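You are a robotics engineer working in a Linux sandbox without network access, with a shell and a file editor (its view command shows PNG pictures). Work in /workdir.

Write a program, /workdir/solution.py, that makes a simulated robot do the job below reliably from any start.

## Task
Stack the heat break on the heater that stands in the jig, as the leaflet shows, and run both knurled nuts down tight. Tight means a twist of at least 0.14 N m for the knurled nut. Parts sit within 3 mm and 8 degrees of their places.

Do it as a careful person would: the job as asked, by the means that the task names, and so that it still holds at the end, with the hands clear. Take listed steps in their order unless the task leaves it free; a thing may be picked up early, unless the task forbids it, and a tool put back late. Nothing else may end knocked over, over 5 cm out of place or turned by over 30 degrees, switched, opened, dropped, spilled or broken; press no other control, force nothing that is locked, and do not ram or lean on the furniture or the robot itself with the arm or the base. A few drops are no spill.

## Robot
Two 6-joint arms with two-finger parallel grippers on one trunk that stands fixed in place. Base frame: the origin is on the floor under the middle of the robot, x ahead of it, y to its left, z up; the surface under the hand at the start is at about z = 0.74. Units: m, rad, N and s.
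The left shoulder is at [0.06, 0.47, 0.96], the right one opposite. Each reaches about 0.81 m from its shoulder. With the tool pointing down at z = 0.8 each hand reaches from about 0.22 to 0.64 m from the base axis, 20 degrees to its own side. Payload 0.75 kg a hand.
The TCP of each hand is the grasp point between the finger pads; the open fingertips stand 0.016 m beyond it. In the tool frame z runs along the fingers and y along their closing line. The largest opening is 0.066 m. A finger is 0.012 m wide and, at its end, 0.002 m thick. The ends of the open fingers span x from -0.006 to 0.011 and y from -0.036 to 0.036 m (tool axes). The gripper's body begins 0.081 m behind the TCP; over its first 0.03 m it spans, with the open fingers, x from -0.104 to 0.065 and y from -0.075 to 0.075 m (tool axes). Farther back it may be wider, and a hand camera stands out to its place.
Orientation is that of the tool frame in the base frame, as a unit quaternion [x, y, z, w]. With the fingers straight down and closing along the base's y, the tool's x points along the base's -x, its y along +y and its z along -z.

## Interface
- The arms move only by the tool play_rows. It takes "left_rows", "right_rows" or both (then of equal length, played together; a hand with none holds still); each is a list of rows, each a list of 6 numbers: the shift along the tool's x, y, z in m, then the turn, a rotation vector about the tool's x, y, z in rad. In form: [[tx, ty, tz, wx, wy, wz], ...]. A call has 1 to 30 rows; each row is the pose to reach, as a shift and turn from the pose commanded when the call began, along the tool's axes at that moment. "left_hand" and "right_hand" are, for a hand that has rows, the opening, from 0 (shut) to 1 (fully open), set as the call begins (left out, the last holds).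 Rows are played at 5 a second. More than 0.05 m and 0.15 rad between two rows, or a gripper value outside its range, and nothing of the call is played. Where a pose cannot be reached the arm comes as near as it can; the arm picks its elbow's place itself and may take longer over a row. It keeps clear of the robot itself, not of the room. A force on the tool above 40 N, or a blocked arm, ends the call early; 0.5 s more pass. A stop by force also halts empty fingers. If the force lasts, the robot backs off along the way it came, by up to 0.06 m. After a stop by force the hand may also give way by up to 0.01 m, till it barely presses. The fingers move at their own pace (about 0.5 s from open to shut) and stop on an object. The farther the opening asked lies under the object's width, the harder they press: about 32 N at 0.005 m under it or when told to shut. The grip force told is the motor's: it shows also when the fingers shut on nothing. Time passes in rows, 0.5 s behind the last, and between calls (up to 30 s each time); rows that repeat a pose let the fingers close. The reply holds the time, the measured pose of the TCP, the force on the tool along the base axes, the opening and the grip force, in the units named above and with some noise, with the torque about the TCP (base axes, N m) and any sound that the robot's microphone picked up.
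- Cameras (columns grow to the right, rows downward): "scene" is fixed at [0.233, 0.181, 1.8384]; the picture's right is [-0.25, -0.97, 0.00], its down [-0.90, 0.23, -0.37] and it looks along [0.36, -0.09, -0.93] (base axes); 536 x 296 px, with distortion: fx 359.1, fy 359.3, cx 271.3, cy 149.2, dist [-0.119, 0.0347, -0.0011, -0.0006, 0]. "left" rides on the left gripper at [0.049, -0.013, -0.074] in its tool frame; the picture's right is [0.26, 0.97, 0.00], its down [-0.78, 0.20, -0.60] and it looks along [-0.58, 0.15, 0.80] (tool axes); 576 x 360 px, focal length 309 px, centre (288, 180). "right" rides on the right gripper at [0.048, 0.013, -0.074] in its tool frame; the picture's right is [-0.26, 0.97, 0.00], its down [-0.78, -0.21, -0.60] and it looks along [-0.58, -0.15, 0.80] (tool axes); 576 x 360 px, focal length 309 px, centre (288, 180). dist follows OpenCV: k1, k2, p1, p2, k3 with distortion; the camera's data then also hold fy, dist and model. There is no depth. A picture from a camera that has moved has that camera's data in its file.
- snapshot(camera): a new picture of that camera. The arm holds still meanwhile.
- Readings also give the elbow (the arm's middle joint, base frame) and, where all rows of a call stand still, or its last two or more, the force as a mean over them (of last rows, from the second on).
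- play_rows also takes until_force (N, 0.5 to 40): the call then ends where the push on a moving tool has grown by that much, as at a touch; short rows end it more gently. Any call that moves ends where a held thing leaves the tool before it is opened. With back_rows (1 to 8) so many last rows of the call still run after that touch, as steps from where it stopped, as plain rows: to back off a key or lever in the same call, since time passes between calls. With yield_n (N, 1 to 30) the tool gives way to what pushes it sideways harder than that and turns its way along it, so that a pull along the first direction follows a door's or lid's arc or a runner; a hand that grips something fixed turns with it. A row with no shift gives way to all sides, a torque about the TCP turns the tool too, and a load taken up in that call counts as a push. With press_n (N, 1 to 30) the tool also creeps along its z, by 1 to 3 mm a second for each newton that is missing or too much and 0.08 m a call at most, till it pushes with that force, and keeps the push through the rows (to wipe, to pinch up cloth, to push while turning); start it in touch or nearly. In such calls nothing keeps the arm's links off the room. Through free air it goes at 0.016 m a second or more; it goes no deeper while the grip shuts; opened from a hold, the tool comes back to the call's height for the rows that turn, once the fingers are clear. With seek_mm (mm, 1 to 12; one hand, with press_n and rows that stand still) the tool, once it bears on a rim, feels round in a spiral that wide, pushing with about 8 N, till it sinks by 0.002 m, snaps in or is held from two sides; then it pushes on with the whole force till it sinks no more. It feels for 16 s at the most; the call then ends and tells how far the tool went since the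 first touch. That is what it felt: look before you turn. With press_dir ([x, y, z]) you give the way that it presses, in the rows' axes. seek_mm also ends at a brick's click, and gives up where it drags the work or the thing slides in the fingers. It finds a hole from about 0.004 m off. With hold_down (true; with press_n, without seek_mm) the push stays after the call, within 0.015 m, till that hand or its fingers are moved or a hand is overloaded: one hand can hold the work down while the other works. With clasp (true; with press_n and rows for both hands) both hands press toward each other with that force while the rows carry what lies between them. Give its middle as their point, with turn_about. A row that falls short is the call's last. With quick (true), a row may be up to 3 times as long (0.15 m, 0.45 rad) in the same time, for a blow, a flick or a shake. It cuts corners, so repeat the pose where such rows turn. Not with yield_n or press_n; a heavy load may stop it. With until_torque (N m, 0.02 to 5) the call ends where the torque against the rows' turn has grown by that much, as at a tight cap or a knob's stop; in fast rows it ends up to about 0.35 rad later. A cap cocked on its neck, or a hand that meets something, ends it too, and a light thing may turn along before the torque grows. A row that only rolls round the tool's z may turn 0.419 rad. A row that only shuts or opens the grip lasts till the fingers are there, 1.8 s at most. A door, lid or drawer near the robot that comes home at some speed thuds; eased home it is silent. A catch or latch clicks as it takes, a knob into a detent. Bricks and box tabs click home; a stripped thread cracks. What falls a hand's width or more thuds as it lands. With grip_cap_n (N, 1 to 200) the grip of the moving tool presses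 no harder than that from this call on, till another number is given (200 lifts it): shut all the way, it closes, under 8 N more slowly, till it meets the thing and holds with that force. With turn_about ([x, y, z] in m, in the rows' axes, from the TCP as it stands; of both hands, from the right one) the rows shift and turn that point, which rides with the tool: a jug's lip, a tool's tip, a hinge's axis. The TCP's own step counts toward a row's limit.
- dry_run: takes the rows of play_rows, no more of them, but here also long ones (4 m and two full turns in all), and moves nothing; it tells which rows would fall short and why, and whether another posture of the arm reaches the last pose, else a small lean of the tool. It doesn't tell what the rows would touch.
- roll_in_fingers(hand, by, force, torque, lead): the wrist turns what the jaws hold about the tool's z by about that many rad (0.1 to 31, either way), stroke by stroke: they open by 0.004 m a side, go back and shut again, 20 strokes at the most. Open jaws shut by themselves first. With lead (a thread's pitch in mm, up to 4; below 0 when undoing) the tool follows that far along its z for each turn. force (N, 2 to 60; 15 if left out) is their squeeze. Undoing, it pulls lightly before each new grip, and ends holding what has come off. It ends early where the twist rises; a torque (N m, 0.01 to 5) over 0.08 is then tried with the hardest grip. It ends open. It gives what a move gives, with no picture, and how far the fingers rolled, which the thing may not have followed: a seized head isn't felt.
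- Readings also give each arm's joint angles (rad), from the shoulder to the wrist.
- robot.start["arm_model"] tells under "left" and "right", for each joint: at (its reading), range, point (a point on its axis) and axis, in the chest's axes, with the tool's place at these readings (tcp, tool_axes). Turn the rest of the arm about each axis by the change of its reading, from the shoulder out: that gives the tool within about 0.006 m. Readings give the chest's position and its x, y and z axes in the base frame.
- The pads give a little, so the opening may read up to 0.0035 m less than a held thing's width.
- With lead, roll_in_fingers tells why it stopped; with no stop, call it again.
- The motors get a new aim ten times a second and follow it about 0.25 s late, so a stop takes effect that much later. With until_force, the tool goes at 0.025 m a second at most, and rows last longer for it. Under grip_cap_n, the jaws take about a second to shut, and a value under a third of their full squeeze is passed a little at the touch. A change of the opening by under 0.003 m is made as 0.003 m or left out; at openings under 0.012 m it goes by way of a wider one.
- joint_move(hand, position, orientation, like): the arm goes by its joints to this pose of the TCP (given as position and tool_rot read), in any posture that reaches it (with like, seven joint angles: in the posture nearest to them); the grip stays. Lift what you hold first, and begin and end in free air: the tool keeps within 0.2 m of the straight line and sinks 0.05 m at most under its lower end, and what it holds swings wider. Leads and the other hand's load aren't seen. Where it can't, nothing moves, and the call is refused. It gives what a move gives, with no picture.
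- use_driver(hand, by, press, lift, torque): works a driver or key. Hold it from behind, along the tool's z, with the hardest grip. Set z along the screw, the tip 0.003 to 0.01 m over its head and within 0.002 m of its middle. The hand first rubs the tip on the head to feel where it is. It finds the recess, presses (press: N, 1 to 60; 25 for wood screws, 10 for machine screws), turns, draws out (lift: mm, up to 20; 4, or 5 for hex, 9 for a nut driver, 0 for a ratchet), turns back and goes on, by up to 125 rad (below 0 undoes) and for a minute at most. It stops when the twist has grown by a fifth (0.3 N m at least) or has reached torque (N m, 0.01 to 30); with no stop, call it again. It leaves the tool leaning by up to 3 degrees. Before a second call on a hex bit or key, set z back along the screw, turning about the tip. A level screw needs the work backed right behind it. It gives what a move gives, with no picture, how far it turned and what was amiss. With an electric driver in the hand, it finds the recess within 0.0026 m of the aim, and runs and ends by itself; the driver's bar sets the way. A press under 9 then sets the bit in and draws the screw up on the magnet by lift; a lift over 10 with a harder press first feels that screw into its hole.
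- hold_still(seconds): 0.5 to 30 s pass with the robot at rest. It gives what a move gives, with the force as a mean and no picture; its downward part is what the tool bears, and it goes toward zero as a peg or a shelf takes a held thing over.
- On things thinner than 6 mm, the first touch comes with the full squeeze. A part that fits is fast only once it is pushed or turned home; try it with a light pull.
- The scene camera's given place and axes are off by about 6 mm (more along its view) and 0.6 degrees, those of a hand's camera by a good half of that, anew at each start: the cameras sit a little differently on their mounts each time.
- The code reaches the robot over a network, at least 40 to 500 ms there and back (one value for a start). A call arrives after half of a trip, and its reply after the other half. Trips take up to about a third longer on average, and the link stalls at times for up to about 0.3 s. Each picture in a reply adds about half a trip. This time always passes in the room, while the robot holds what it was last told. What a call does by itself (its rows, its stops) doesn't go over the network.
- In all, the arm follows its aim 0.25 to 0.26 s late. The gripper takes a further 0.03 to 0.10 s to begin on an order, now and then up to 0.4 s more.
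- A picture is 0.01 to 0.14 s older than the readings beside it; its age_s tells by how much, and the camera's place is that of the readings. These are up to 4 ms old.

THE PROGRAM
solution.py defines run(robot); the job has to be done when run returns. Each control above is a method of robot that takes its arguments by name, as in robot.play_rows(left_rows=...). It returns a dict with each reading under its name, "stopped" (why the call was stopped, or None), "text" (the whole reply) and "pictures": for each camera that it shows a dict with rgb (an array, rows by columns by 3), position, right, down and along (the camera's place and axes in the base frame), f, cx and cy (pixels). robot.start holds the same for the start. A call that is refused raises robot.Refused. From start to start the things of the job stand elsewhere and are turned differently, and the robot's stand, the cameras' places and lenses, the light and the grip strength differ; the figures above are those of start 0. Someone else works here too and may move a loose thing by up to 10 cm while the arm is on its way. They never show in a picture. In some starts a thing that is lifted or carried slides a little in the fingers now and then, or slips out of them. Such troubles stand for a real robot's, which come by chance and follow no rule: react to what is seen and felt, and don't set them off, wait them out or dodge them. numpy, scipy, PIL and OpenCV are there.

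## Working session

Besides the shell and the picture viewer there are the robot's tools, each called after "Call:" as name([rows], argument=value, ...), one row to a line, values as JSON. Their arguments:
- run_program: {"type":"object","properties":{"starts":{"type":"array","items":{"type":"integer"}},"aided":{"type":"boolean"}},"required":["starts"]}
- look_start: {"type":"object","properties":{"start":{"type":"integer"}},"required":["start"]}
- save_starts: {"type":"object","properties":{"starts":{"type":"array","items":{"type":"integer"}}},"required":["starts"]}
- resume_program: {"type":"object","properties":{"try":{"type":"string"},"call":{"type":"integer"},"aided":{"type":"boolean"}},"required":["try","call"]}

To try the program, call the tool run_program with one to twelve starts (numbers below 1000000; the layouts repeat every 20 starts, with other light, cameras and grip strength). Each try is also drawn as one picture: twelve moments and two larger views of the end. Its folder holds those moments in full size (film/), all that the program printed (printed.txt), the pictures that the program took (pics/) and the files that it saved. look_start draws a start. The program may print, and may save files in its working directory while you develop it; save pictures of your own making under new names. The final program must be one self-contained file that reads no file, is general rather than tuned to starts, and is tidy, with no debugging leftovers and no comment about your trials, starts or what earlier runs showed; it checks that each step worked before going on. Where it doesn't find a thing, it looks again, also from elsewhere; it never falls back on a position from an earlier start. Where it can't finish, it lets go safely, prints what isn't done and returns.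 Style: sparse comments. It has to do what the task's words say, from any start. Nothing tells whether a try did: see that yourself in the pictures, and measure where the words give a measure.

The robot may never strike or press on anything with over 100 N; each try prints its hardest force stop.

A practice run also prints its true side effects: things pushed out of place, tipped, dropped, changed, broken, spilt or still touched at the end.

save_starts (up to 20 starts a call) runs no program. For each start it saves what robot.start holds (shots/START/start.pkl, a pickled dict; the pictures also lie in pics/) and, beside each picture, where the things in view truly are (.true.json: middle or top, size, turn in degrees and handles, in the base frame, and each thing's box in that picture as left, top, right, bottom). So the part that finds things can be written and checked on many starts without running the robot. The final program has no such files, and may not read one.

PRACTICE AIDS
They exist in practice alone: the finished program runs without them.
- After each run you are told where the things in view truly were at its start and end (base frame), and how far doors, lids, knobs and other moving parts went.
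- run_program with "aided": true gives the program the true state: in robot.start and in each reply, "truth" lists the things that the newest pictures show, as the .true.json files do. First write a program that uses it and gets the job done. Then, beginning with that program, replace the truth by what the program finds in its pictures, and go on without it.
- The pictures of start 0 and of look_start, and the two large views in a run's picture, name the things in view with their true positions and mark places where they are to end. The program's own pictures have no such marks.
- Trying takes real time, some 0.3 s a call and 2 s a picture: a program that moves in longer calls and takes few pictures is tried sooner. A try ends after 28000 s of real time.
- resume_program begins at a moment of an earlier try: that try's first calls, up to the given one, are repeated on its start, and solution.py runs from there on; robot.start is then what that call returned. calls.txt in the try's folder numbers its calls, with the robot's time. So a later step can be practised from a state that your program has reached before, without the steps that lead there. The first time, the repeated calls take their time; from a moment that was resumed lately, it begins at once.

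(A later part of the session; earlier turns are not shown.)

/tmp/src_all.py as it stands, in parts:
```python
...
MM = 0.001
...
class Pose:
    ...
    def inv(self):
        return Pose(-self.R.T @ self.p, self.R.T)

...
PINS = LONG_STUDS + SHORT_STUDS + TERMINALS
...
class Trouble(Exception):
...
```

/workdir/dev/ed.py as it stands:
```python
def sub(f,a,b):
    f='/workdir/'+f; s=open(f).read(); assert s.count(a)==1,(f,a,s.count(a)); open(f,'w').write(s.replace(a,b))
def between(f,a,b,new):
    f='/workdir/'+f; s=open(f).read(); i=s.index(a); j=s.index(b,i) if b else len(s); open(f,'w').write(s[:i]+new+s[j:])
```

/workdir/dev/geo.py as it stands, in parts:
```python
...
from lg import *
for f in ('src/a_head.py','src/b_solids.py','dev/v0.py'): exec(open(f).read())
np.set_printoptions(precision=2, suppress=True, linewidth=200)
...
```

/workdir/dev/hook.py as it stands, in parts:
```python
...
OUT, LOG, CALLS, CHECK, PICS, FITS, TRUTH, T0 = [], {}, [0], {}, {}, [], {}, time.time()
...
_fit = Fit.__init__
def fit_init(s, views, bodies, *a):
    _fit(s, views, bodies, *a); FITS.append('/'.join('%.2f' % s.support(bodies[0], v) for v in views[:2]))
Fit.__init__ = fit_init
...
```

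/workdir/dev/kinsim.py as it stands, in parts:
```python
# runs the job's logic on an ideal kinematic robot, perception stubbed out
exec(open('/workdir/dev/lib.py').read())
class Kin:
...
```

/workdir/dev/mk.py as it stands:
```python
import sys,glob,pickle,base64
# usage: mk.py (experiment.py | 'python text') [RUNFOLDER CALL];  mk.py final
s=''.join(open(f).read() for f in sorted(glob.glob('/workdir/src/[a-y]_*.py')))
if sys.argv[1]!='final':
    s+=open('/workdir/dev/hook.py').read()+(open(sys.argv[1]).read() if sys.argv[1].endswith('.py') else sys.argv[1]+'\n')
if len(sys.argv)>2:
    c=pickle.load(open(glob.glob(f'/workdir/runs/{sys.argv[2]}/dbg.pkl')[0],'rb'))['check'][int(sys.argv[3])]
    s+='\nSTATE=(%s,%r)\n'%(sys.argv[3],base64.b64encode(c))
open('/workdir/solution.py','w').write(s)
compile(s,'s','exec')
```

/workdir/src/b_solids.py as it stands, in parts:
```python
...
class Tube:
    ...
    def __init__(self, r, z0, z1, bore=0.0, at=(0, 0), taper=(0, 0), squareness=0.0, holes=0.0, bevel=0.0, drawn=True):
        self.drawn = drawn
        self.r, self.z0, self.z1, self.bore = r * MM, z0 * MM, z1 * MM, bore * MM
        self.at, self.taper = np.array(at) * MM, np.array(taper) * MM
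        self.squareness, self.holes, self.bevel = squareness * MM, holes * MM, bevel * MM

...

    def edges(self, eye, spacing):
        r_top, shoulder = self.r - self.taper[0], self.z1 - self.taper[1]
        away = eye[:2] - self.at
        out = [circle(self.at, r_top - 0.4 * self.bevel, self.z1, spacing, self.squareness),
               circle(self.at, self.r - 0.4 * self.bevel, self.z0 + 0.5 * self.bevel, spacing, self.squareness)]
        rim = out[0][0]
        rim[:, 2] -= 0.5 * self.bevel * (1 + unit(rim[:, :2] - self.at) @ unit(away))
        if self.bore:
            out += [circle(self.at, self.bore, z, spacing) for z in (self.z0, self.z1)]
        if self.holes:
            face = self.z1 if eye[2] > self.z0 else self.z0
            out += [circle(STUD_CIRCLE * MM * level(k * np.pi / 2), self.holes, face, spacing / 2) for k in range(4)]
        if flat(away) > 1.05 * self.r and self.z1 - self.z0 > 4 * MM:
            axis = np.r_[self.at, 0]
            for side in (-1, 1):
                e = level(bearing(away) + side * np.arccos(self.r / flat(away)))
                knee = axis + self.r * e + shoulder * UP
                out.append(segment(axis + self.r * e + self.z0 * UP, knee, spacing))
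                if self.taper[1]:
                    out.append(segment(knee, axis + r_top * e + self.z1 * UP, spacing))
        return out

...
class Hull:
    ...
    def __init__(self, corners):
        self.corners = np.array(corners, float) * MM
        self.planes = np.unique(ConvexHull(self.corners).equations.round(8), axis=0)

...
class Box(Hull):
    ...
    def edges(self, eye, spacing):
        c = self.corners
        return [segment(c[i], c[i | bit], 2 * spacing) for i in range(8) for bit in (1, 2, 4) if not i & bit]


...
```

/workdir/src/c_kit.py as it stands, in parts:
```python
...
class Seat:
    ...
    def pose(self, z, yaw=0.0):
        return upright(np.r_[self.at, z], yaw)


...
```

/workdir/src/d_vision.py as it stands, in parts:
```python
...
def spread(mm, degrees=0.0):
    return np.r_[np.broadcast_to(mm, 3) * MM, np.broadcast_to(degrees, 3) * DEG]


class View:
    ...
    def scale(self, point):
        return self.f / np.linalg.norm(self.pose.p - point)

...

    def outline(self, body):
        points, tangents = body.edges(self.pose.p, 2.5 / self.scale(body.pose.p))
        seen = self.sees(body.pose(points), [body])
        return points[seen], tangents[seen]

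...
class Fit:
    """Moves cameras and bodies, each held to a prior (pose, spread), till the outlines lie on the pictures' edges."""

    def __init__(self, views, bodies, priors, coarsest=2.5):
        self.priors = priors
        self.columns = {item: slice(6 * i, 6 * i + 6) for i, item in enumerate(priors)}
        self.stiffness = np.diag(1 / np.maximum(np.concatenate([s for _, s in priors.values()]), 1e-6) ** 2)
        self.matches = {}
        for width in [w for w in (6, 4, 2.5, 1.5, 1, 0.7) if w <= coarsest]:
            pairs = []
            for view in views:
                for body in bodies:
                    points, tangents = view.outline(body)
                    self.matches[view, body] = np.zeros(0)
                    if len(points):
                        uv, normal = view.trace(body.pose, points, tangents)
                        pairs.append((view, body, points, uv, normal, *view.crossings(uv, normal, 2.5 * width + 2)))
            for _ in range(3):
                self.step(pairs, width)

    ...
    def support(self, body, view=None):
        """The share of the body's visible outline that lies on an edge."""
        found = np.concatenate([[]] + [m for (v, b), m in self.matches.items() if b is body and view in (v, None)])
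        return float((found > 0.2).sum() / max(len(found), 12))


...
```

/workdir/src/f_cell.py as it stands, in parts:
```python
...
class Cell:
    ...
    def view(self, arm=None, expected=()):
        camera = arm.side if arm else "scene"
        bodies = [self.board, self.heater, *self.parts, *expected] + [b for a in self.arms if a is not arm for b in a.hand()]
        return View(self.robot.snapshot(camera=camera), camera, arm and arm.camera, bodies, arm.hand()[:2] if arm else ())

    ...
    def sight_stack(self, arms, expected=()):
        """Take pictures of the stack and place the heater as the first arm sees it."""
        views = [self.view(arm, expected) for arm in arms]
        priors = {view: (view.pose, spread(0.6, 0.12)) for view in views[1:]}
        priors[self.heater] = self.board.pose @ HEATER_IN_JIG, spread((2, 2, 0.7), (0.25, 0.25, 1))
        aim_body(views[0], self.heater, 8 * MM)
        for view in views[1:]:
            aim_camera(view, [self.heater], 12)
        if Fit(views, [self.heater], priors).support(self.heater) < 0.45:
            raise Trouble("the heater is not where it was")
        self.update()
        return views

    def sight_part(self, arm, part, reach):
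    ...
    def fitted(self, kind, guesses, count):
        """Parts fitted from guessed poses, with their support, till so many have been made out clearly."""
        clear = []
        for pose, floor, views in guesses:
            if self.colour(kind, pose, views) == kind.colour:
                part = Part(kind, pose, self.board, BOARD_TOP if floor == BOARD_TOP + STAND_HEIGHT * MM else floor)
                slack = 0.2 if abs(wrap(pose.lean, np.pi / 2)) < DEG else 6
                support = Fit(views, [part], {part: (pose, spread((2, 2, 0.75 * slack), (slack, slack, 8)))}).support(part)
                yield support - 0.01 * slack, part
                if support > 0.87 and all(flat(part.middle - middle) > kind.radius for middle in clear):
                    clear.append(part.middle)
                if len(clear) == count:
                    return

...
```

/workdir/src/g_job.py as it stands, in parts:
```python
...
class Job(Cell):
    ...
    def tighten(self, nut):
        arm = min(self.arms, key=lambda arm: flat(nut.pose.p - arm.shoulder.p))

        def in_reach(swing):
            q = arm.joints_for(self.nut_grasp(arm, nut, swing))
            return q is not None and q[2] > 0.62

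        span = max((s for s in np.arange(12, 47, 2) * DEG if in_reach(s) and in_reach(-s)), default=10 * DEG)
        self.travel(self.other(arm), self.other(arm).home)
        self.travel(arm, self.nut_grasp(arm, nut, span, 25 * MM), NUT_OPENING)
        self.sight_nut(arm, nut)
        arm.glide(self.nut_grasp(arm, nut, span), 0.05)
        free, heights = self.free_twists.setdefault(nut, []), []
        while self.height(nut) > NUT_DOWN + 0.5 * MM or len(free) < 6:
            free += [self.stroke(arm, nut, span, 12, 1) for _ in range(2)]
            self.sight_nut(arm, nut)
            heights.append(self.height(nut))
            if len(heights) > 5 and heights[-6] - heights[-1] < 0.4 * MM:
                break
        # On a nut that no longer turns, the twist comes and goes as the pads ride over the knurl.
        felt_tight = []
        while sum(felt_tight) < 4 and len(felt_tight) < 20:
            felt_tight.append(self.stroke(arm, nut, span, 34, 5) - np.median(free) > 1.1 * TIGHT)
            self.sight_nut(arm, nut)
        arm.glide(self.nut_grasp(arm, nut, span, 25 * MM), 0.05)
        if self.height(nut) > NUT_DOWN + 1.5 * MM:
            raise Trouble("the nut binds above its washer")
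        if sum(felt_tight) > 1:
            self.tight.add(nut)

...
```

```bash
cd /workdir; cp -r src /tmp/src_before; cat > /tmp/e.py <<'EOF'
import sys; sys.path.insert(0,'/workdir/dev')
from ed import *
sub('src/b_solids.py','''    def edges(self, eye, spacing):
        local = self.pose.inv()(eye)
        found = [e for solid in self.solids if solid.drawn for e in solid.edges(local, spacing)]''','''    def edges(self, eye, spacing, only=None):
        local = self.pose.inv()(eye)
        found = [e for solid in only or self.solids if solid.drawn for e in solid.edges(local, spacing)]''')
sub('src/d_vision.py','''    def outline(self, body):
        points, tangents = body.edges(self.pose.p, 2.5 / self.scale(body.pose.p))''','''    def outline(self, body, only=None):
        points, tangents = body.edges(self.pose.p, 2.5 / self.scale(body.pose.p), only)''')
sub('src/d_vision.py','def __init__(self, views, bodies, priors, coarsest=2.5):','def __init__(self, views, bodies, priors, coarsest=2.5, only=None):')
sub('src/d_vision.py','points, tangents = view.outline(body)\n                    self.matches','points, tangents = view.outline(body, only)\n                    self.matches')
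sub('src/f_cell.py','''            raise Trouble("the heater is not where it was")
''','''            raise Trouble("the heater is not where it was")
        # The rings have play on their studs, so the last word is with the pins.
        Fit(views, [self.heater], {self.heater: (self.heater.pose, spread((0.4, 0.4, 0.1), 0.05))}, 1.5, PINS)
''')
sub('src/f_cell.py','yield support - 0.01 * slack, part','yield support - 0.01 * slack * (1 + kind.can_lie), part')
sub('src/g_job.py','while sum(felt_tight) < 4 and','while sum(felt_tight) < 5 and')
sub('dev/hook.py','''    _fit(s, views, bodies, *a); FITS.append('/'.join('%.2f' % s.support(bodies[0], v) for v in views[:2]))''',
'''    p0 = bodies[0].pose.p; _fit(s, views, bodies, *a)
    FITS.append('/'.join('%.2f' % s.support(bodies[0], v) for v in views[:2]) if len(a) < 3 else 'P%.1f,%.1f' % tuple((bodies[0].pose.p - p0)[:2] / MM))''')
EOF
python3 /tmp/e.py; time python3 dev/stock.py '022_start3_*,022_start1_*,022_start5_*' v; python3 dev/kinsim.py 0 0 | tail -30
```

```text
022_start1_0082 8 11 ok red [-8. 74. 4.] e[0.2 0.5 0.8] t90/90 0.89
022_start1_0138 8 11 ok red [-8. 74. 4.] e[-0. 0.5 0.9] t90/90 0.90
022_start1_0202 18 18 ok red [-8. 74. 4.] e[-0.1 0.4 0.9] t90/90 0.90
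022_start1_0343 8 12 ok red [-8. 74. 4.] e[-0.1 0.6 0.9] t90/90 0.87 | ok brown [83. 78. 1.] e[ 0.4 -0.1 0.3] t180/0 0.98
022_start1_0412 8 19 ok red [-8. 74. 4.] e[-0.1 0.6 0.9] t90/90 0.93 | ok ceramic [-70. 31. 6.] e[ 0.3 -0.6 0.1] t90/90 0.80
022_start3_0082 8 23 ok washer [-67. -98. 1.] e[ 0.1 -0.8 -0.1] t0/0 0.98
022_start3_0176 18 16 ok washer [-72. -92. 1.] e[-1.1 -0.5 0.3] t180/0 0.90
022_start3_0247 8 7 ok washer [ 0. -67. 1.] e[-0.3 -0.9 -0. ] t180/0 0.99
022_start3_0311 18 29 ok washer [ 0. -67. 1.] e[-0.7 -0.9 -0. ] t180/0 0.92
022_start3_0453 8 60 ok washer [ 0. -67. 1.] e[-0.3 -0.6 -0.1] t180/0 0.98 | BAD knurled [-36. -33. 11.] e[ 0.8 0.8 -3.8] t135/32 0.74
022_start3_0584 18 83 ok washer [ 0. -67. 1.] e[-0.7 -1.2 -0. ] t180/0 0.91 | BAD knurled [-36. -33. 11.] e[ 1.3 -0.7 -3.2] t135/35 0.73
022_start5_0076 8 18 ok red [11. 76. 4.] e[0.4 0.4 0.9] t90/90 0.88
022_start5_0130 8 18 ok red [11. 76. 4.] e[0.3 0.6 0.9] t90/90 0.87
022_start5_0194 18 28 ok red [11. 76. 4.] e[0.1 0.3 0.9] t90/90 0.88
022_start5_0335 8 20 ok red [11. 76. 4.] e[0.2 0.4 0.9] t90/90 0.87 | ok brown [80. 76. 1.] e[0.5 0.9 0.4] t180/0 0.96
022_start5_0425 18 31 ok red [11. 76. 4.] e[0.1 0.3 1. ] t90/90 0.88 | ok brown [80. 76. 1.] e[0.6 0.7 0.5] t180/0 0.97
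022_start5_0605 8 20 ok red [11. 76. 4.] e[-0.2 0.4 0.9] t90/90 0.91 | ok brown [80. 76. 1.] e[0.2 0.8 0.4] t180/0 0.96 | ok ceramic [-110. -7. 6.] e[-0.4 -0.9 0. ] t90/90 0.82
  180 travel right 182
  182 choose_descent 43.08 20.90
  188 travel right 190
STEP 190 fill 10 washer t 572.40 real 17
  190 choose_grasp right tilt 48.00 head 55.00
  195 choose_descent 37.08 38.90
  195 travel right 197
  197 choose_descent 37.08 38.90
  203 travel right 205
STEP 205 fill 11 washer t 608.20 real 18
  205 choose_grasp right tilt 48.00 head 55.00
  210 choose_descent 19.08 35.90
  210 travel right 212
  212 choose_descent 19.08 35.90
  217 travel right 219
STEP 219 fill 12 knurled nut t 642.40 real 19
  219 choose_grasp right tilt 48.00 head 45.00
  224 choose_descent 43.08 38.90
  224 travel right 226
  226 choose_descent 43.08 38.90
  231 travel right 233
STEP 233 fill 13 knurled nut t 677.80 real 21
  233 choose_grasp right tilt 48.00 head 50.00
  238 choose_descent 43.08 38.90
  238 travel right 240
  240 choose_descent 43.08 38.90
STEP 246 tighten 14 knurled nut t 709.20 real 22
  247 travel left 250
STEP 294 tighten 14 knurled nut t 831.20 real 23
STEP 340 tighten 14 knurled nut t 944.00 real 23
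real	3m36.793s
user	7m2.696s
sys	0m4.163s
```

```bash
cd /workdir; python3 dev/mk.py 'pass'
```

```text
(no output)
```

Call:
run_program(starts=[40,41,42,43,44,45,46,47,48,49,50,51], aided=true)

```text
start 40: the program ran to its end; ended at 1634 s after 740 calls; force stops 0; side effects: none; picture: runs/024_start40/film.png
truly, at the start (base frame, m): brown fibre ring middle [0.619, 0.122, 0.763], turned -90.0 degrees; steel backing ring middle [0.619, 0.212, 0.763], turned -90.0 degrees; black fibre ring middle [0.619, -0.138, 0.763], turned -90.0 degrees; thick black collar middle [0.619, -0.228, 0.756], turned -90.0 degrees; ceramic spacer middle [0.529, 0.112, 0.757], turned -90.0 degrees; ceramic spacer middle [0.529, 0.162, 0.757], turned -90.0 degrees; ceramic spacer middle [0.474, 0.112, 0.757], turned -90.0 degrees; ceramic spacer middle [0.474, 0.162, 0.757], turned -90.0 degrees; red terminal sleeve middle [0.529, 0.217, 0.762], turned -90.0 degrees; wide washer middle [0.529, -0.128, 0.763], turned -90.0 degrees; red terminal sleeve middle [0.474, 0.217, 0.762], turned -90.0 degrees; wide washer middle [0.474, -0.128, 0.763], turned -90.0 degrees; knurled nut middle [0.529, -0.193, 0.756], turned -90.0 degrees; knurled nut middle [0.474, -0.193, 0.756], turned -90.0 degrees; upright heater middle [0.554, -0.008, 0.85], turned -90.0 degrees; heat break kit board middle [0.544, -0.008, 0.798], turned -90.0 degrees
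truly, at the end (base frame, m): brown fibre ring middle [0.554, -0.008, 0.903], turned -91.0 degrees; steel backing ring middle [0.553, -0.008, 0.919], turned -91.0 degrees; black fibre ring middle [0.553, -0.008, 0.921], turned -91.0 degrees; thick black collar middle [0.554, -0.008, 0.928], turned -91.0 degrees; ceramic spacer middle [0.554, 0.014, 0.911], turned -119.0 degrees; wide washer middle [0.554, -0.03, 0.935], turned -102.0 degrees; red terminal sleeve middle [0.562, -0.009, 0.914], turned -144.0 degrees; wide washer middle [0.554, 0.014, 0.935], turned -114.0 degrees; knurled nut middle [0.554, -0.031, 0.942], turned -143.0 degrees; knurled nut middle [0.554, 0.014, 0.942], turned -154.0 degrees
Trying again: the ceramic spacer is not where it was.

start 41: the program ran to its end; ended at 1992 s after 907 calls; force stops 0; side effects: none; picture: runs/024_start41/film.png
truly, at the start (base frame, m): brown fibre ring middle [0.619, 0.122, 0.763], turned -90.0 degrees; steel backing ring middle [0.619, 0.212, 0.763], turned -90.0 degrees; black fibre ring middle [0.619, -0.138, 0.763], turned -90.0 degrees; thick black collar middle [0.619, -0.228, 0.756], turned -90.0 degrees; ceramic spacer middle [0.529, 0.112, 0.757], turned -90.0 degrees; ceramic spacer middle [0.529, 0.162, 0.757], turned -90.0 degrees; ceramic spacer middle [0.474, 0.112, 0.757], turned -90.0 degrees; ceramic spacer middle [0.474, 0.162, 0.757], turned -90.0 degrees; red terminal sleeve middle [0.529, 0.217, 0.762], turned -90.0 degrees; wide washer middle [0.529, -0.128, 0.763], turned -90.0 degrees; red terminal sleeve middle [0.474, 0.217, 0.762], turned -90.0 degrees; wide washer middle [0.474, -0.128, 0.763], turned -90.0 degrees; knurled nut middle [0.529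, -0.193, 0.756], turned -90.0 degrees; knurled nut middle [0.474, -0.193, 0.756], turned -90.0 degrees; upright heater middle [0.554, -0.008, 0.85], turned -90.0 degrees; heat break kit board middle [0.544, -0.008, 0.798], turned -90.0 degrees
truly, at the end (base frame, m): brown fibre ring middle [0.554, -0.009, 0.903], turned -90.0 degrees; steel backing ring middle [0.554, -0.009, 0.919], turned -91.0 degrees; black fibre ring middle [0.554, -0.009, 0.921], turned -91.0 degrees; thick black collar middle [0.554, -0.009, 0.928], turned -91.0 degrees; ceramic spacer middle [0.554, 0.014, 0.911], turned -78.0 degrees; wide washer middle [0.555, -0.031, 0.935], turned -163.0 degrees; red terminal sleeve middle [0.562, -0.009, 0.914], turned -118.0 degrees; wide washer middle [0.554, 0.014, 0.935], turned -116.0 degrees; knurled nut middle [0.554, -0.031, 0.942], turned -149.0 degrees; knurled nut middle [0.554, 0.014, 0.942], turned -158.0 degrees
Trying again: the right arm cannot reach [ 0.55 -0.04  0.95].
Trying again: the knurled nut is not where it was.
Trying again: the right arm stopped: stopped in row 3 (right hand): the held thing left the tool; the commanded pose is now the measured one.

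start 42: the program ran to its end; ended at 1743 s after 961 calls; force stops 0; side effects: none; picture: runs/024_start42/film.png
truly, at the start (base frame, m): brown fibre ring middle [0.619, 0.122, 0.763], turned -90.0 degrees; steel backing ring middle [0.619, 0.212, 0.763], turned -90.0 degrees; black fibre ring middle [0.619, -0.138, 0.763], turned -90.0 degrees; thick black collar middle [0.619, -0.228, 0.756], turned -90.0 degrees; ceramic spacer middle [0.529, 0.112, 0.757], turned -90.0 degrees; ceramic spacer middle [0.529, 0.162, 0.757], turned -90.0 degrees; ceramic spacer middle [0.474, 0.112, 0.757], turned -90.0 degrees; ceramic spacer middle [0.474, 0.162, 0.757], turned -90.0 degrees; red terminal sleeve middle [0.529, 0.217, 0.762], turned -90.0 degrees; red terminal sleeve middle [0.474, 0.217, 0.762], turned -90.0 degrees; wide washer middle [0.474, -0.128, 0.763], turned -90.0 degrees; knurled nut middle [0.529, -0.193, 0.756], turned -90.0 degrees; knurled nut middle [0.474, -0.193, 0.756], turned -90.0 degrees; upright heater middle [0.554, -0.008, 0.85], turned -90.0 degrees; heat break kit board middle [0.544, -0.008, 0.798], turned -90.0 degrees
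truly, at the end (base frame, m): brown fibre ring middle [0.554, -0.009, 0.903], turned -90.0 degrees; steel backing ring middle [0.554, -0.009, 0.919], turned -90.0 degrees; black fibre ring middle [0.554, -0.009, 0.921], turned -90.0 degrees; thick black collar middle [0.554, -0.009, 0.928], turned -90.0 degrees; ceramic spacer middle [0.554, 0.014, 0.911], turned -71.0 degrees; wide washer middle [0.554, -0.031, 0.935], turned -123.0 degrees; red terminal sleeve middle [0.562, -0.008, 0.914], turned -126.0 degrees; wide washer middle [0.554, 0.014, 0.935], turned -125.0 degrees; knurled nut middle [0.554, -0.031, 0.942], turned -138.0 degrees; knurled nut middle [0.554, 0.014, 0.942], turned -159.0 degrees
Trying again: the red sleeve slipped out of the fingers.
Trying again: the left arm stopped: stopped in row 3 (left hand): the held thing left the tool; the commanded pose is now the measured one.
Trying again: the left arm stopped: stopped in row 7 (left hand): the held thing left the tool; the commanded pose is now the measured one.

start 43: the program ran to its end; ended at 1703 s after 825 calls; force stops 0; side effects: none; picture: runs/024_start43/film.png
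truly, at the start (base frame, m): brown fibre ring middle [0.619, 0.122, 0.763], turned -90.0 degrees; steel backing ring middle [0.619, 0.212, 0.763], turned -90.0 degrees; black fibre ring middle [0.619, -0.138, 0.763], turned -90.0 degrees; thick black collar middle [0.619, -0.228, 0.756], turned -90.0 degrees; ceramic spacer middle [0.529, 0.112, 0.757], turned -90.0 degrees; ceramic spacer middle [0.529, 0.162, 0.757], turned -90.0 degrees; ceramic spacer middle [0.474, 0.112, 0.757], turned -90.0 degrees; ceramic spacer middle [0.474, 0.162, 0.757], turned -90.0 degrees; red terminal sleeve middle [0.529, 0.217, 0.762], turned -90.0 degrees; wide washer middle [0.529, -0.128, 0.763], turned -90.0 degrees; red terminal sleeve middle [0.474, 0.217, 0.762], turned -90.0 degrees; wide washer middle [0.474, -0.128, 0.763], turned -90.0 degrees; knurled nut middle [0.529, -0.193, 0.756], turned -90.0 degrees; knurled nut middle [0.474, -0.193, 0.756], turned -90.0 degrees; upright heater middle [0.554, -0.008, 0.85], turned -90.0 degrees; heat break kit board middle [0.544, -0.008, 0.798], turned -90.0 degrees
truly, at the end (base frame, m): brown fibre ring middle [0.553, -0.009, 0.903], turned -91.0 degrees; steel backing ring middle [0.553, -0.009, 0.919], turned -91.0 degrees; black fibre ring middle [0.553, -0.008, 0.921], turned -91.0 degrees; thick black collar middle [0.553, -0.009, 0.928], turned -91.0 degrees; ceramic spacer middle [0.554, 0.013, 0.911], turned -79.0 degrees; wide washer middle [0.553, -0.031, 0.935], turned -134.0 degrees; red terminal sleeve middle [0.561, -0.009, 0.914], turned -113.0 degrees; wide washer middle [0.553, 0.013, 0.935], turned -127.0 degrees; knurled nut middle [0.553, -0.031, 0.942], turned -133.0 degrees; knurled nut middle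 [0.554, 0.014, 0.942], turned -158.0 degrees
Trying again: the ceramic spacer is not where it was.

start 44: the program ran to its end; ended at 1473 s after 752 calls; force stops 0; side effects: none; picture: runs/024_start44/film.png
truly, at the start (base frame, m): brown fibre ring middle [0.619, 0.122, 0.763], turned -90.0 degrees; steel backing ring middle [0.619, 0.212, 0.763], turned -90.0 degrees; black fibre ring middle [0.619, -0.138, 0.763], turned -90.0 degrees; thick black collar middle [0.619, -0.228, 0.756], turned -90.0 degrees; ceramic spacer middle [0.529, 0.112, 0.757], turned -90.0 degrees; ceramic spacer middle [0.529, 0.162, 0.757], turned -90.0 degrees; ceramic spacer middle [0.474, 0.112, 0.757], turned -90.0 degrees; ceramic spacer middle [0.474, 0.162, 0.757], turned -90.0 degrees; red terminal sleeve middle [0.529, 0.217, 0.762], turned -90.0 degrees; wide washer middle [0.529, -0.128, 0.763], turned -90.0 degrees; red terminal sleeve middle [0.474, 0.217, 0.762], turned -90.0 degrees; wide washer middle [0.474, -0.128, 0.763], turned -90.0 degrees; knurled nut middle [0.529, -0.193, 0.756], turned -90.0 degrees; knurled nut middle [0.474, -0.193, 0.756], turned -90.0 degrees; upright heater middle [0.554, -0.008, 0.85], turned -90.0 degrees; heat break kit board middle [0.544, -0.008, 0.798], turned -90.0 degrees
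truly, at the end (base frame, m): brown fibre ring middle [0.554, -0.009, 0.903], turned -90.0 degrees; steel backing ring middle [0.554, -0.008, 0.919], turned -91.0 degrees; black fibre ring middle [0.554, -0.009, 0.921], turned -91.0 degrees; thick black collar middle [0.554, -0.009, 0.928], turned -91.0 degrees; ceramic spacer middle [0.554, 0.014, 0.911], turned -79.0 degrees; wide washer middle [0.554, -0.031, 0.935], turned -132.0 degrees; red terminal sleeve middle [0.561, -0.008, 0.914], turned -111.0 degrees; wide washer middle [0.554, 0.014, 0.935], turned -106.0 degrees; knurled nut middle [0.554, -0.031, 0.942], turned -146.0 degrees; knurled nut middle [0.554, 0.014, 0.942], turned -165.0 degrees
Trying again: the ceramic spacer is not where it was.

start 45: the program ran to its end; ended at 1317 s after 739 calls; force stops 0; side effects: none; picture: runs/024_start45/film.png
truly, at the start (base frame, m): brown fibre ring middle [0.619, 0.122, 0.763], turned -90.0 degrees; steel backing ring middle [0.619, 0.212, 0.763], turned -90.0 degrees; black fibre ring middle [0.619, -0.138, 0.763], turned -90.0 degrees; thick black collar middle [0.619, -0.228, 0.756], turned -90.0 degrees; ceramic spacer middle [0.529, 0.112, 0.757], turned -90.0 degrees; ceramic spacer middle [0.529, 0.162, 0.757], turned -90.0 degrees; ceramic spacer middle [0.474, 0.112, 0.757], turned -90.0 degrees; ceramic spacer middle [0.474, 0.162, 0.757], turned -90.0 degrees; red terminal sleeve middle [0.529, 0.217, 0.762], turned -90.0 degrees; wide washer middle [0.529, -0.128, 0.763], turned -90.0 degrees; red terminal sleeve middle [0.474, 0.217, 0.762], turned -90.0 degrees; wide washer middle [0.474, -0.128, 0.763], turned -90.0 degrees; knurled nut middle [0.529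, -0.193, 0.756], turned -90.0 degrees; knurled nut middle [0.474, -0.193, 0.756], turned -90.0 degrees; upright heater middle [0.554, -0.008, 0.85], turned -90.0 degrees; heat break kit board middle [0.544, -0.008, 0.798], turned -90.0 degrees
truly, at the end (base frame, m): brown fibre ring middle [0.553, -0.009, 0.903], turned -91.0 degrees; steel backing ring middle [0.554, -0.009, 0.919], turned -91.0 degrees; black fibre ring middle [0.554, -0.009, 0.921], turned -91.0 degrees; thick black collar middle [0.554, -0.008, 0.928], turned -91.0 degrees; ceramic spacer middle [0.554, 0.014, 0.911], turned -80.0 degrees; ceramic spacer middle [0.553, -0.031, 0.911], turned -72.0 degrees; wide washer middle [0.554, -0.031, 0.935], turned -111.0 degrees; red terminal sleeve middle [0.562, -0.009, 0.914], turned -120.0 degrees; wide washer middle [0.554, 0.014, 0.935], turned -130.0 degrees; knurled nut middle [0.554, -0.031, 0.942], turned -146.0 degrees; knurled nut middle [0.554, 0.014, 0.942], turned -141.0 degrees

start 46: the program ran to its end; ended at 1566 s after 794 calls; force stops 0; side effects: none; picture: runs/024_start46/film.png
truly, at the start (base frame, m): brown fibre ring middle [0.619, 0.122, 0.763], turned -90.0 degrees; steel backing ring middle [0.619, 0.212, 0.763], turned -90.0 degrees; black fibre ring middle [0.619, -0.138, 0.763], turned -90.0 degrees; thick black collar middle [0.619, -0.228, 0.756], turned -90.0 degrees; ceramic spacer middle [0.529, 0.112, 0.757], turned -90.0 degrees; ceramic spacer middle [0.529, 0.162, 0.757], turned -90.0 degrees; ceramic spacer middle [0.474, 0.112, 0.757], turned -90.0 degrees; ceramic spacer middle [0.474, 0.162, 0.757], turned -90.0 degrees; red terminal sleeve middle [0.529, 0.217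, 0.762], turned -90.0 degrees; wide washer middle [0.529, -0.128, 0.763], turned -90.0 degrees; red terminal sleeve middle [0.474, 0.217, 0.762], turned -90.0 degrees; wide washer middle [0.474, -0.128, 0.763], turned -90.0 degrees; knurled nut middle [0.529, -0.193, 0.756], turned -90.0 degrees; knurled nut middle [0.474, -0.193, 0.756], turned -90.0 degrees; upright heater middle [0.554, -0.008, 0.85], turned -90.0 degrees; heat break kit board middle [0.544, -0.008, 0.798], turned -90.0 degrees
truly, at the end (base frame, m): brown fibre ring middle [0.555, -0.009, 0.903], turned -91.0 degrees; steel backing ring middle [0.555, -0.008, 0.919], turned -91.0 degrees; black fibre ring middle [0.554, -0.009, 0.921], turned -91.0 degrees; thick black collar middle [0.554, -0.008, 0.928], turned -91.0 degrees; ceramic spacer middle [0.554, 0.014, 0.911], turned -73.0 degrees; wide washer middle [0.554, -0.031, 0.935], turned -144.0 degrees; red terminal sleeve middle [0.561, -0.008, 0.914], turned -108.0 degrees; wide washer middle [0.554, 0.013, 0.935], turned -119.0 degrees; knurled nut middle [0.554, -0.031, 0.942], turned -139.0 degrees; knurled nut middle [0.555, 0.014, 0.942], turned -144.0 degrees
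Trying again: the left arm stopped: stopped in row 4 (left hand): the held thing left the tool; the commanded pose is now the measured one.

start 47: the program ran to its end; ended at 1514 s after 766 calls; force stops 0; side effects: none; picture: runs/024_start47/film.png
truly, at the start (base frame, m): brown fibre ring middle [0.619, 0.122, 0.763], turned -90.0 degrees; steel backing ring middle [0.619, 0.212, 0.763], turned -90.0 degrees; black fibre ring middle [0.619, -0.138, 0.763], turned -90.0 degrees; thick black collar middle [0.619, -0.228, 0.756], turned -90.0 degrees; ceramic spacer middle [0.529, 0.112, 0.757], turned -90.0 degrees; ceramic spacer middle [0.529, 0.162, 0.757], turned -90.0 degrees; ceramic spacer middle [0.474, 0.112, 0.757], turned -90.0 degrees; ceramic spacer middle [0.474, 0.162, 0.757], turned -90.0 degrees; red terminal sleeve middle [0.529, 0.217, 0.762], turned -90.0 degrees; wide washer middle [0.529, -0.128, 0.763], turned -90.0 degrees; red terminal sleeve middle [0.474, 0.217, 0.762], turned -90.0 degrees; wide washer middle [0.474, -0.128, 0.763], turned -90.0 degrees; knurled nut middle [0.529, -0.193, 0.756], turned -90.0 degrees; knurled nut middle [0.474, -0.193, 0.756], turned -90.0 degrees; upright heater middle [0.554, -0.008, 0.85], turned -90.0 degrees; heat break kit board middle [0.544, -0.008, 0.798], turned -90.0 degrees
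truly, at the end (base frame, m): brown fibre ring middle [0.554, -0.008, 0.903], turned -91.0 degrees; steel backing ring middle [0.555, -0.009, 0.919], turned -91.0 degrees; black fibre ring middle [0.553, -0.009, 0.921], turned -91.0 degrees; thick black collar middle [0.554, -0.009, 0.928], turned -91.0 degrees; ceramic spacer middle [0.554, 0.014, 0.911], turned -124.0 degrees; ceramic spacer middle [0.532, -0.009, 0.911], turned -60.0 degrees; wide washer middle [0.554, -0.031, 0.935], turned -119.0 degrees; red terminal sleeve middle [0.562, -0.009, 0.914], turned -118.0 degrees; wide washer middle [0.554, 0.013, 0.935], turned -124.0 degrees; knurled nut middle [0.554, -0.031, 0.942], turned -151.0 degrees; knurled nut middle [0.554, 0.014, 0.942], turned -167.0 degrees
Trying again: the ceramic spacer is not where it was.

start 48: the program ran to its end; ended at 1444 s after 725 calls; force stops 0; side effects: none; picture: runs/024_start48/film.png
truly, at the start (base frame, m): brown fibre ring middle [0.619, 0.122, 0.763], turned -90.0 degrees; steel backing ring middle [0.619, 0.212, 0.763], turned -90.0 degrees; black fibre ring middle [0.619, -0.138, 0.763], turned -90.0 degrees; thick black collar middle [0.619, -0.228, 0.756], turned -90.0 degrees; ceramic spacer middle [0.529, 0.112, 0.757], turned -90.0 degrees; ceramic spacer middle [0.529, 0.162, 0.757], turned -90.0 degrees; ceramic spacer middle [0.474, 0.112, 0.757], turned -90.0 degrees; ceramic spacer middle [0.474, 0.162, 0.757], turned -90.0 degrees; red terminal sleeve middle [0.529, 0.217, 0.762], turned -90.0 degrees; wide washer middle [0.529, -0.128, 0.763], turned -90.0 degrees; red terminal sleeve middle [0.474, 0.217, 0.762], turned -90.0 degrees; wide washer middle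 [0.474, -0.128, 0.763], turned -90.0 degrees; knurled nut middle [0.529, -0.193, 0.756], turned -90.0 degrees; knurled nut middle [0.474, -0.193, 0.756], turned -90.0 degrees; upright heater middle [0.554, -0.008, 0.85], turned -90.0 degrees; heat break kit board middle [0.544, -0.008, 0.798], turned -90.0 degrees
truly, at the end (base frame, m): brown fibre ring middle [0.554, -0.008, 0.903], turned -91.0 degrees; steel backing ring middle [0.554, -0.008, 0.919], turned -91.0 degrees; black fibre ring middle [0.554, -0.008, 0.921], turned -91.0 degrees; thick black collar middle [0.554, -0.008, 0.928], turned -91.0 degrees; ceramic spacer middle [0.555, 0.015, 0.911], turned -77.0 degrees; wide washer middle [0.554, -0.031, 0.935], turned -142.0 degrees; red terminal sleeve middle [0.562, -0.008, 0.914], turned -109.0 degrees; wide washer middle [0.554, 0.014, 0.935], turned -114.0 degrees; knurled nut middle [0.554, -0.031, 0.942], turned -140.0 degrees; knurled nut middle [0.555, 0.014, 0.942], turned -154.0 degrees

start 49: the program ran to its end; ended at 1410 s after 722 calls; force stops 0; side effects: none; picture: runs/024_start49/film.png
truly, at the start (base frame, m): brown fibre ring middle [0.619, 0.122, 0.763], turned -90.0 degrees; steel backing ring middle [0.619, 0.212, 0.763], turned -90.0 degrees; black fibre ring middle [0.619, -0.138, 0.763], turned -90.0 degrees; thick black collar middle [0.619, -0.228, 0.756], turned -90.0 degrees; ceramic spacer middle [0.529, 0.112, 0.757], turned -90.0 degrees; ceramic spacer middle [0.529, 0.162, 0.757], turned -90.0 degrees; ceramic spacer middle [0.474, 0.112, 0.757], turned -90.0 degrees; ceramic spacer middle [0.474, 0.162, 0.757], turned -90.0 degrees; red terminal sleeve middle [0.529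, 0.217, 0.762], turned -90.0 degrees; wide washer middle [0.529, -0.128, 0.763], turned -90.0 degrees; red terminal sleeve middle [0.474, 0.217, 0.762], turned -90.0 degrees; wide washer middle [0.474, -0.128, 0.763], turned -90.0 degrees; knurled nut middle [0.529, -0.193, 0.756], turned -90.0 degrees; knurled nut middle [0.474, -0.193, 0.756], turned -90.0 degrees; upright heater middle [0.554, -0.008, 0.85], turned -90.0 degrees; heat break kit board middle [0.544, -0.008, 0.798], turned -90.0 degrees
truly, at the end (base frame, m): brown fibre ring middle [0.554, -0.008, 0.903], turned -92.0 degrees; steel backing ring middle [0.555, -0.008, 0.919], turned -91.0 degrees; black fibre ring middle [0.554, -0.008, 0.921], turned -91.0 degrees; thick black collar middle [0.554, -0.008, 0.928], turned -91.0 degrees; ceramic spacer middle [0.554, 0.014, 0.911], turned -79.0 degrees; wide washer middle [0.555, -0.031, 0.935], turned -120.0 degrees; red terminal sleeve middle [0.562, -0.009, 0.914], turned -114.0 degrees; wide washer middle [0.555, 0.014, 0.935], turned -117.0 degrees; knurled nut middle [0.554, -0.031, 0.942], turned -144.0 degrees; knurled nut middle [0.555, 0.014, 0.942], turned -156.0 degrees

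start 50: the program ran to its end; ended at 1711 s after 887 calls; force stops 0; side effects: none; picture: runs/024_start50/film.png
truly, at the start (base frame, m): brown fibre ring middle [0.619, 0.122, 0.763], turned -90.0 degrees; steel backing ring middle [0.619, 0.212, 0.763], turned -90.0 degrees; black fibre ring middle [0.619, -0.138, 0.763], turned -90.0 degrees; thick black collar middle [0.619, -0.228, 0.756], turned -90.0 degrees; ceramic spacer middle [0.529, 0.112, 0.757], turned -90.0 degrees; ceramic spacer middle [0.529, 0.162, 0.757], turned -90.0 degrees; ceramic spacer middle [0.474, 0.112, 0.757], turned -90.0 degrees; ceramic spacer middle [0.474, 0.162, 0.757], turned -90.0 degrees; red terminal sleeve middle [0.529, 0.217, 0.762], turned -90.0 degrees; wide washer middle [0.529, -0.128, 0.763], turned -90.0 degrees; red terminal sleeve middle [0.474, 0.217, 0.762], turned -90.0 degrees; wide washer middle [0.474, -0.128, 0.763], turned -90.0 degrees; knurled nut middle [0.529, -0.193, 0.756], turned -90.0 degrees; knurled nut middle [0.474, -0.193, 0.756], turned -90.0 degrees; upright heater middle [0.554, -0.008, 0.85], turned -90.0 degrees; heat break kit board middle [0.544, -0.008, 0.798], turned -90.0 degrees
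truly, at the end (base frame, m): brown fibre ring middle [0.553, -0.008, 0.903], turned -91.0 degrees; steel backing ring middle [0.554, -0.008, 0.919], turned -91.0 degrees; black fibre ring middle [0.554, -0.008, 0.921], turned -91.0 degrees; thick black collar middle [0.554, -0.008, 0.928], turned -91.0 degrees; ceramic spacer middle [0.555, 0.015, 0.911], turned -68.0 degrees; wide washer middle [0.554, -0.031, 0.935], turned -107.0 degrees; red terminal sleeve middle [0.562, -0.009, 0.914], turned -113.0 degrees; wide washer middle [0.554, 0.014, 0.935], turned -118.0 degrees; knurled nut middle [0.554, -0.031, 0.942], turned 165.0 degrees; knurled nut middle [0.554, 0.014, 0.942], turned -163.0 degrees
Trying again: the left arm stopped: stopped in row 3 (left hand): the held thing left the tool; the commanded pose is now the measured one.

start 51: the program ran to its end; ended at 1612 s after 913 calls; force stops 0; side effects: none; picture: runs/024_start51/film.png
truly, at the start (base frame, m): brown fibre ring middle [0.619, 0.122, 0.763], turned -90.0 degrees; steel backing ring middle [0.619, 0.212, 0.763], turned -90.0 degrees; black fibre ring middle [0.619, -0.138, 0.763], turned -90.0 degrees; thick black collar middle [0.619, -0.228, 0.756], turned -90.0 degrees; ceramic spacer middle [0.529, 0.112, 0.757], turned -90.0 degrees; ceramic spacer middle [0.529, 0.162, 0.757], turned -90.0 degrees; ceramic spacer middle [0.474, 0.112, 0.757], turned -90.0 degrees; ceramic spacer middle [0.474, 0.162, 0.757], turned -90.0 degrees; red terminal sleeve middle [0.529, 0.217, 0.762], turned -90.0 degrees; wide washer middle [0.529, -0.128, 0.763], turned -90.0 degrees; red terminal sleeve middle [0.474, 0.217, 0.762], turned -90.0 degrees; wide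 washer middle [0.474, -0.128, 0.763], turned -90.0 degrees; knurled nut middle [0.529, -0.193, 0.756], turned -90.0 degrees; knurled nut middle [0.474, -0.193, 0.756], turned -90.0 degrees; upright heater middle [0.554, -0.008, 0.85], turned -90.0 degrees; heat break kit board middle [0.544, -0.008, 0.798], turned -90.0 degrees
truly, at the end (base frame, m): brown fibre ring middle [0.554, -0.008, 0.903], turned -90.0 degrees; steel backing ring middle [0.554, -0.007, 0.919], turned -91.0 degrees; black fibre ring middle [0.554, -0.007, 0.921], turned -92.0 degrees; thick black collar middle [0.554, -0.007, 0.928], turned -92.0 degrees; ceramic spacer middle [0.555, 0.015, 0.911], turned -76.0 degrees; ceramic spacer middle [0.577, -0.008, 0.911], turned -68.0 degrees; ceramic spacer middle [0.554, -0.03, 0.911], turned -68.0 degrees; wide washer middle [0.554, -0.03, 0.935], turned -119.0 degrees; red terminal sleeve middle [0.561, -0.007, 0.914], turned -118.0 degrees; wide washer middle [0.554, 0.015, 0.935], turned -122.0 degrees; knurled nut middle [0.554, -0.03, 0.942], turned -151.0 degrees; knurled nut middle [0.554, 0.015, 0.942], turned -163.0 degrees
Trying again: the ceramic spacer is not where it was.
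```

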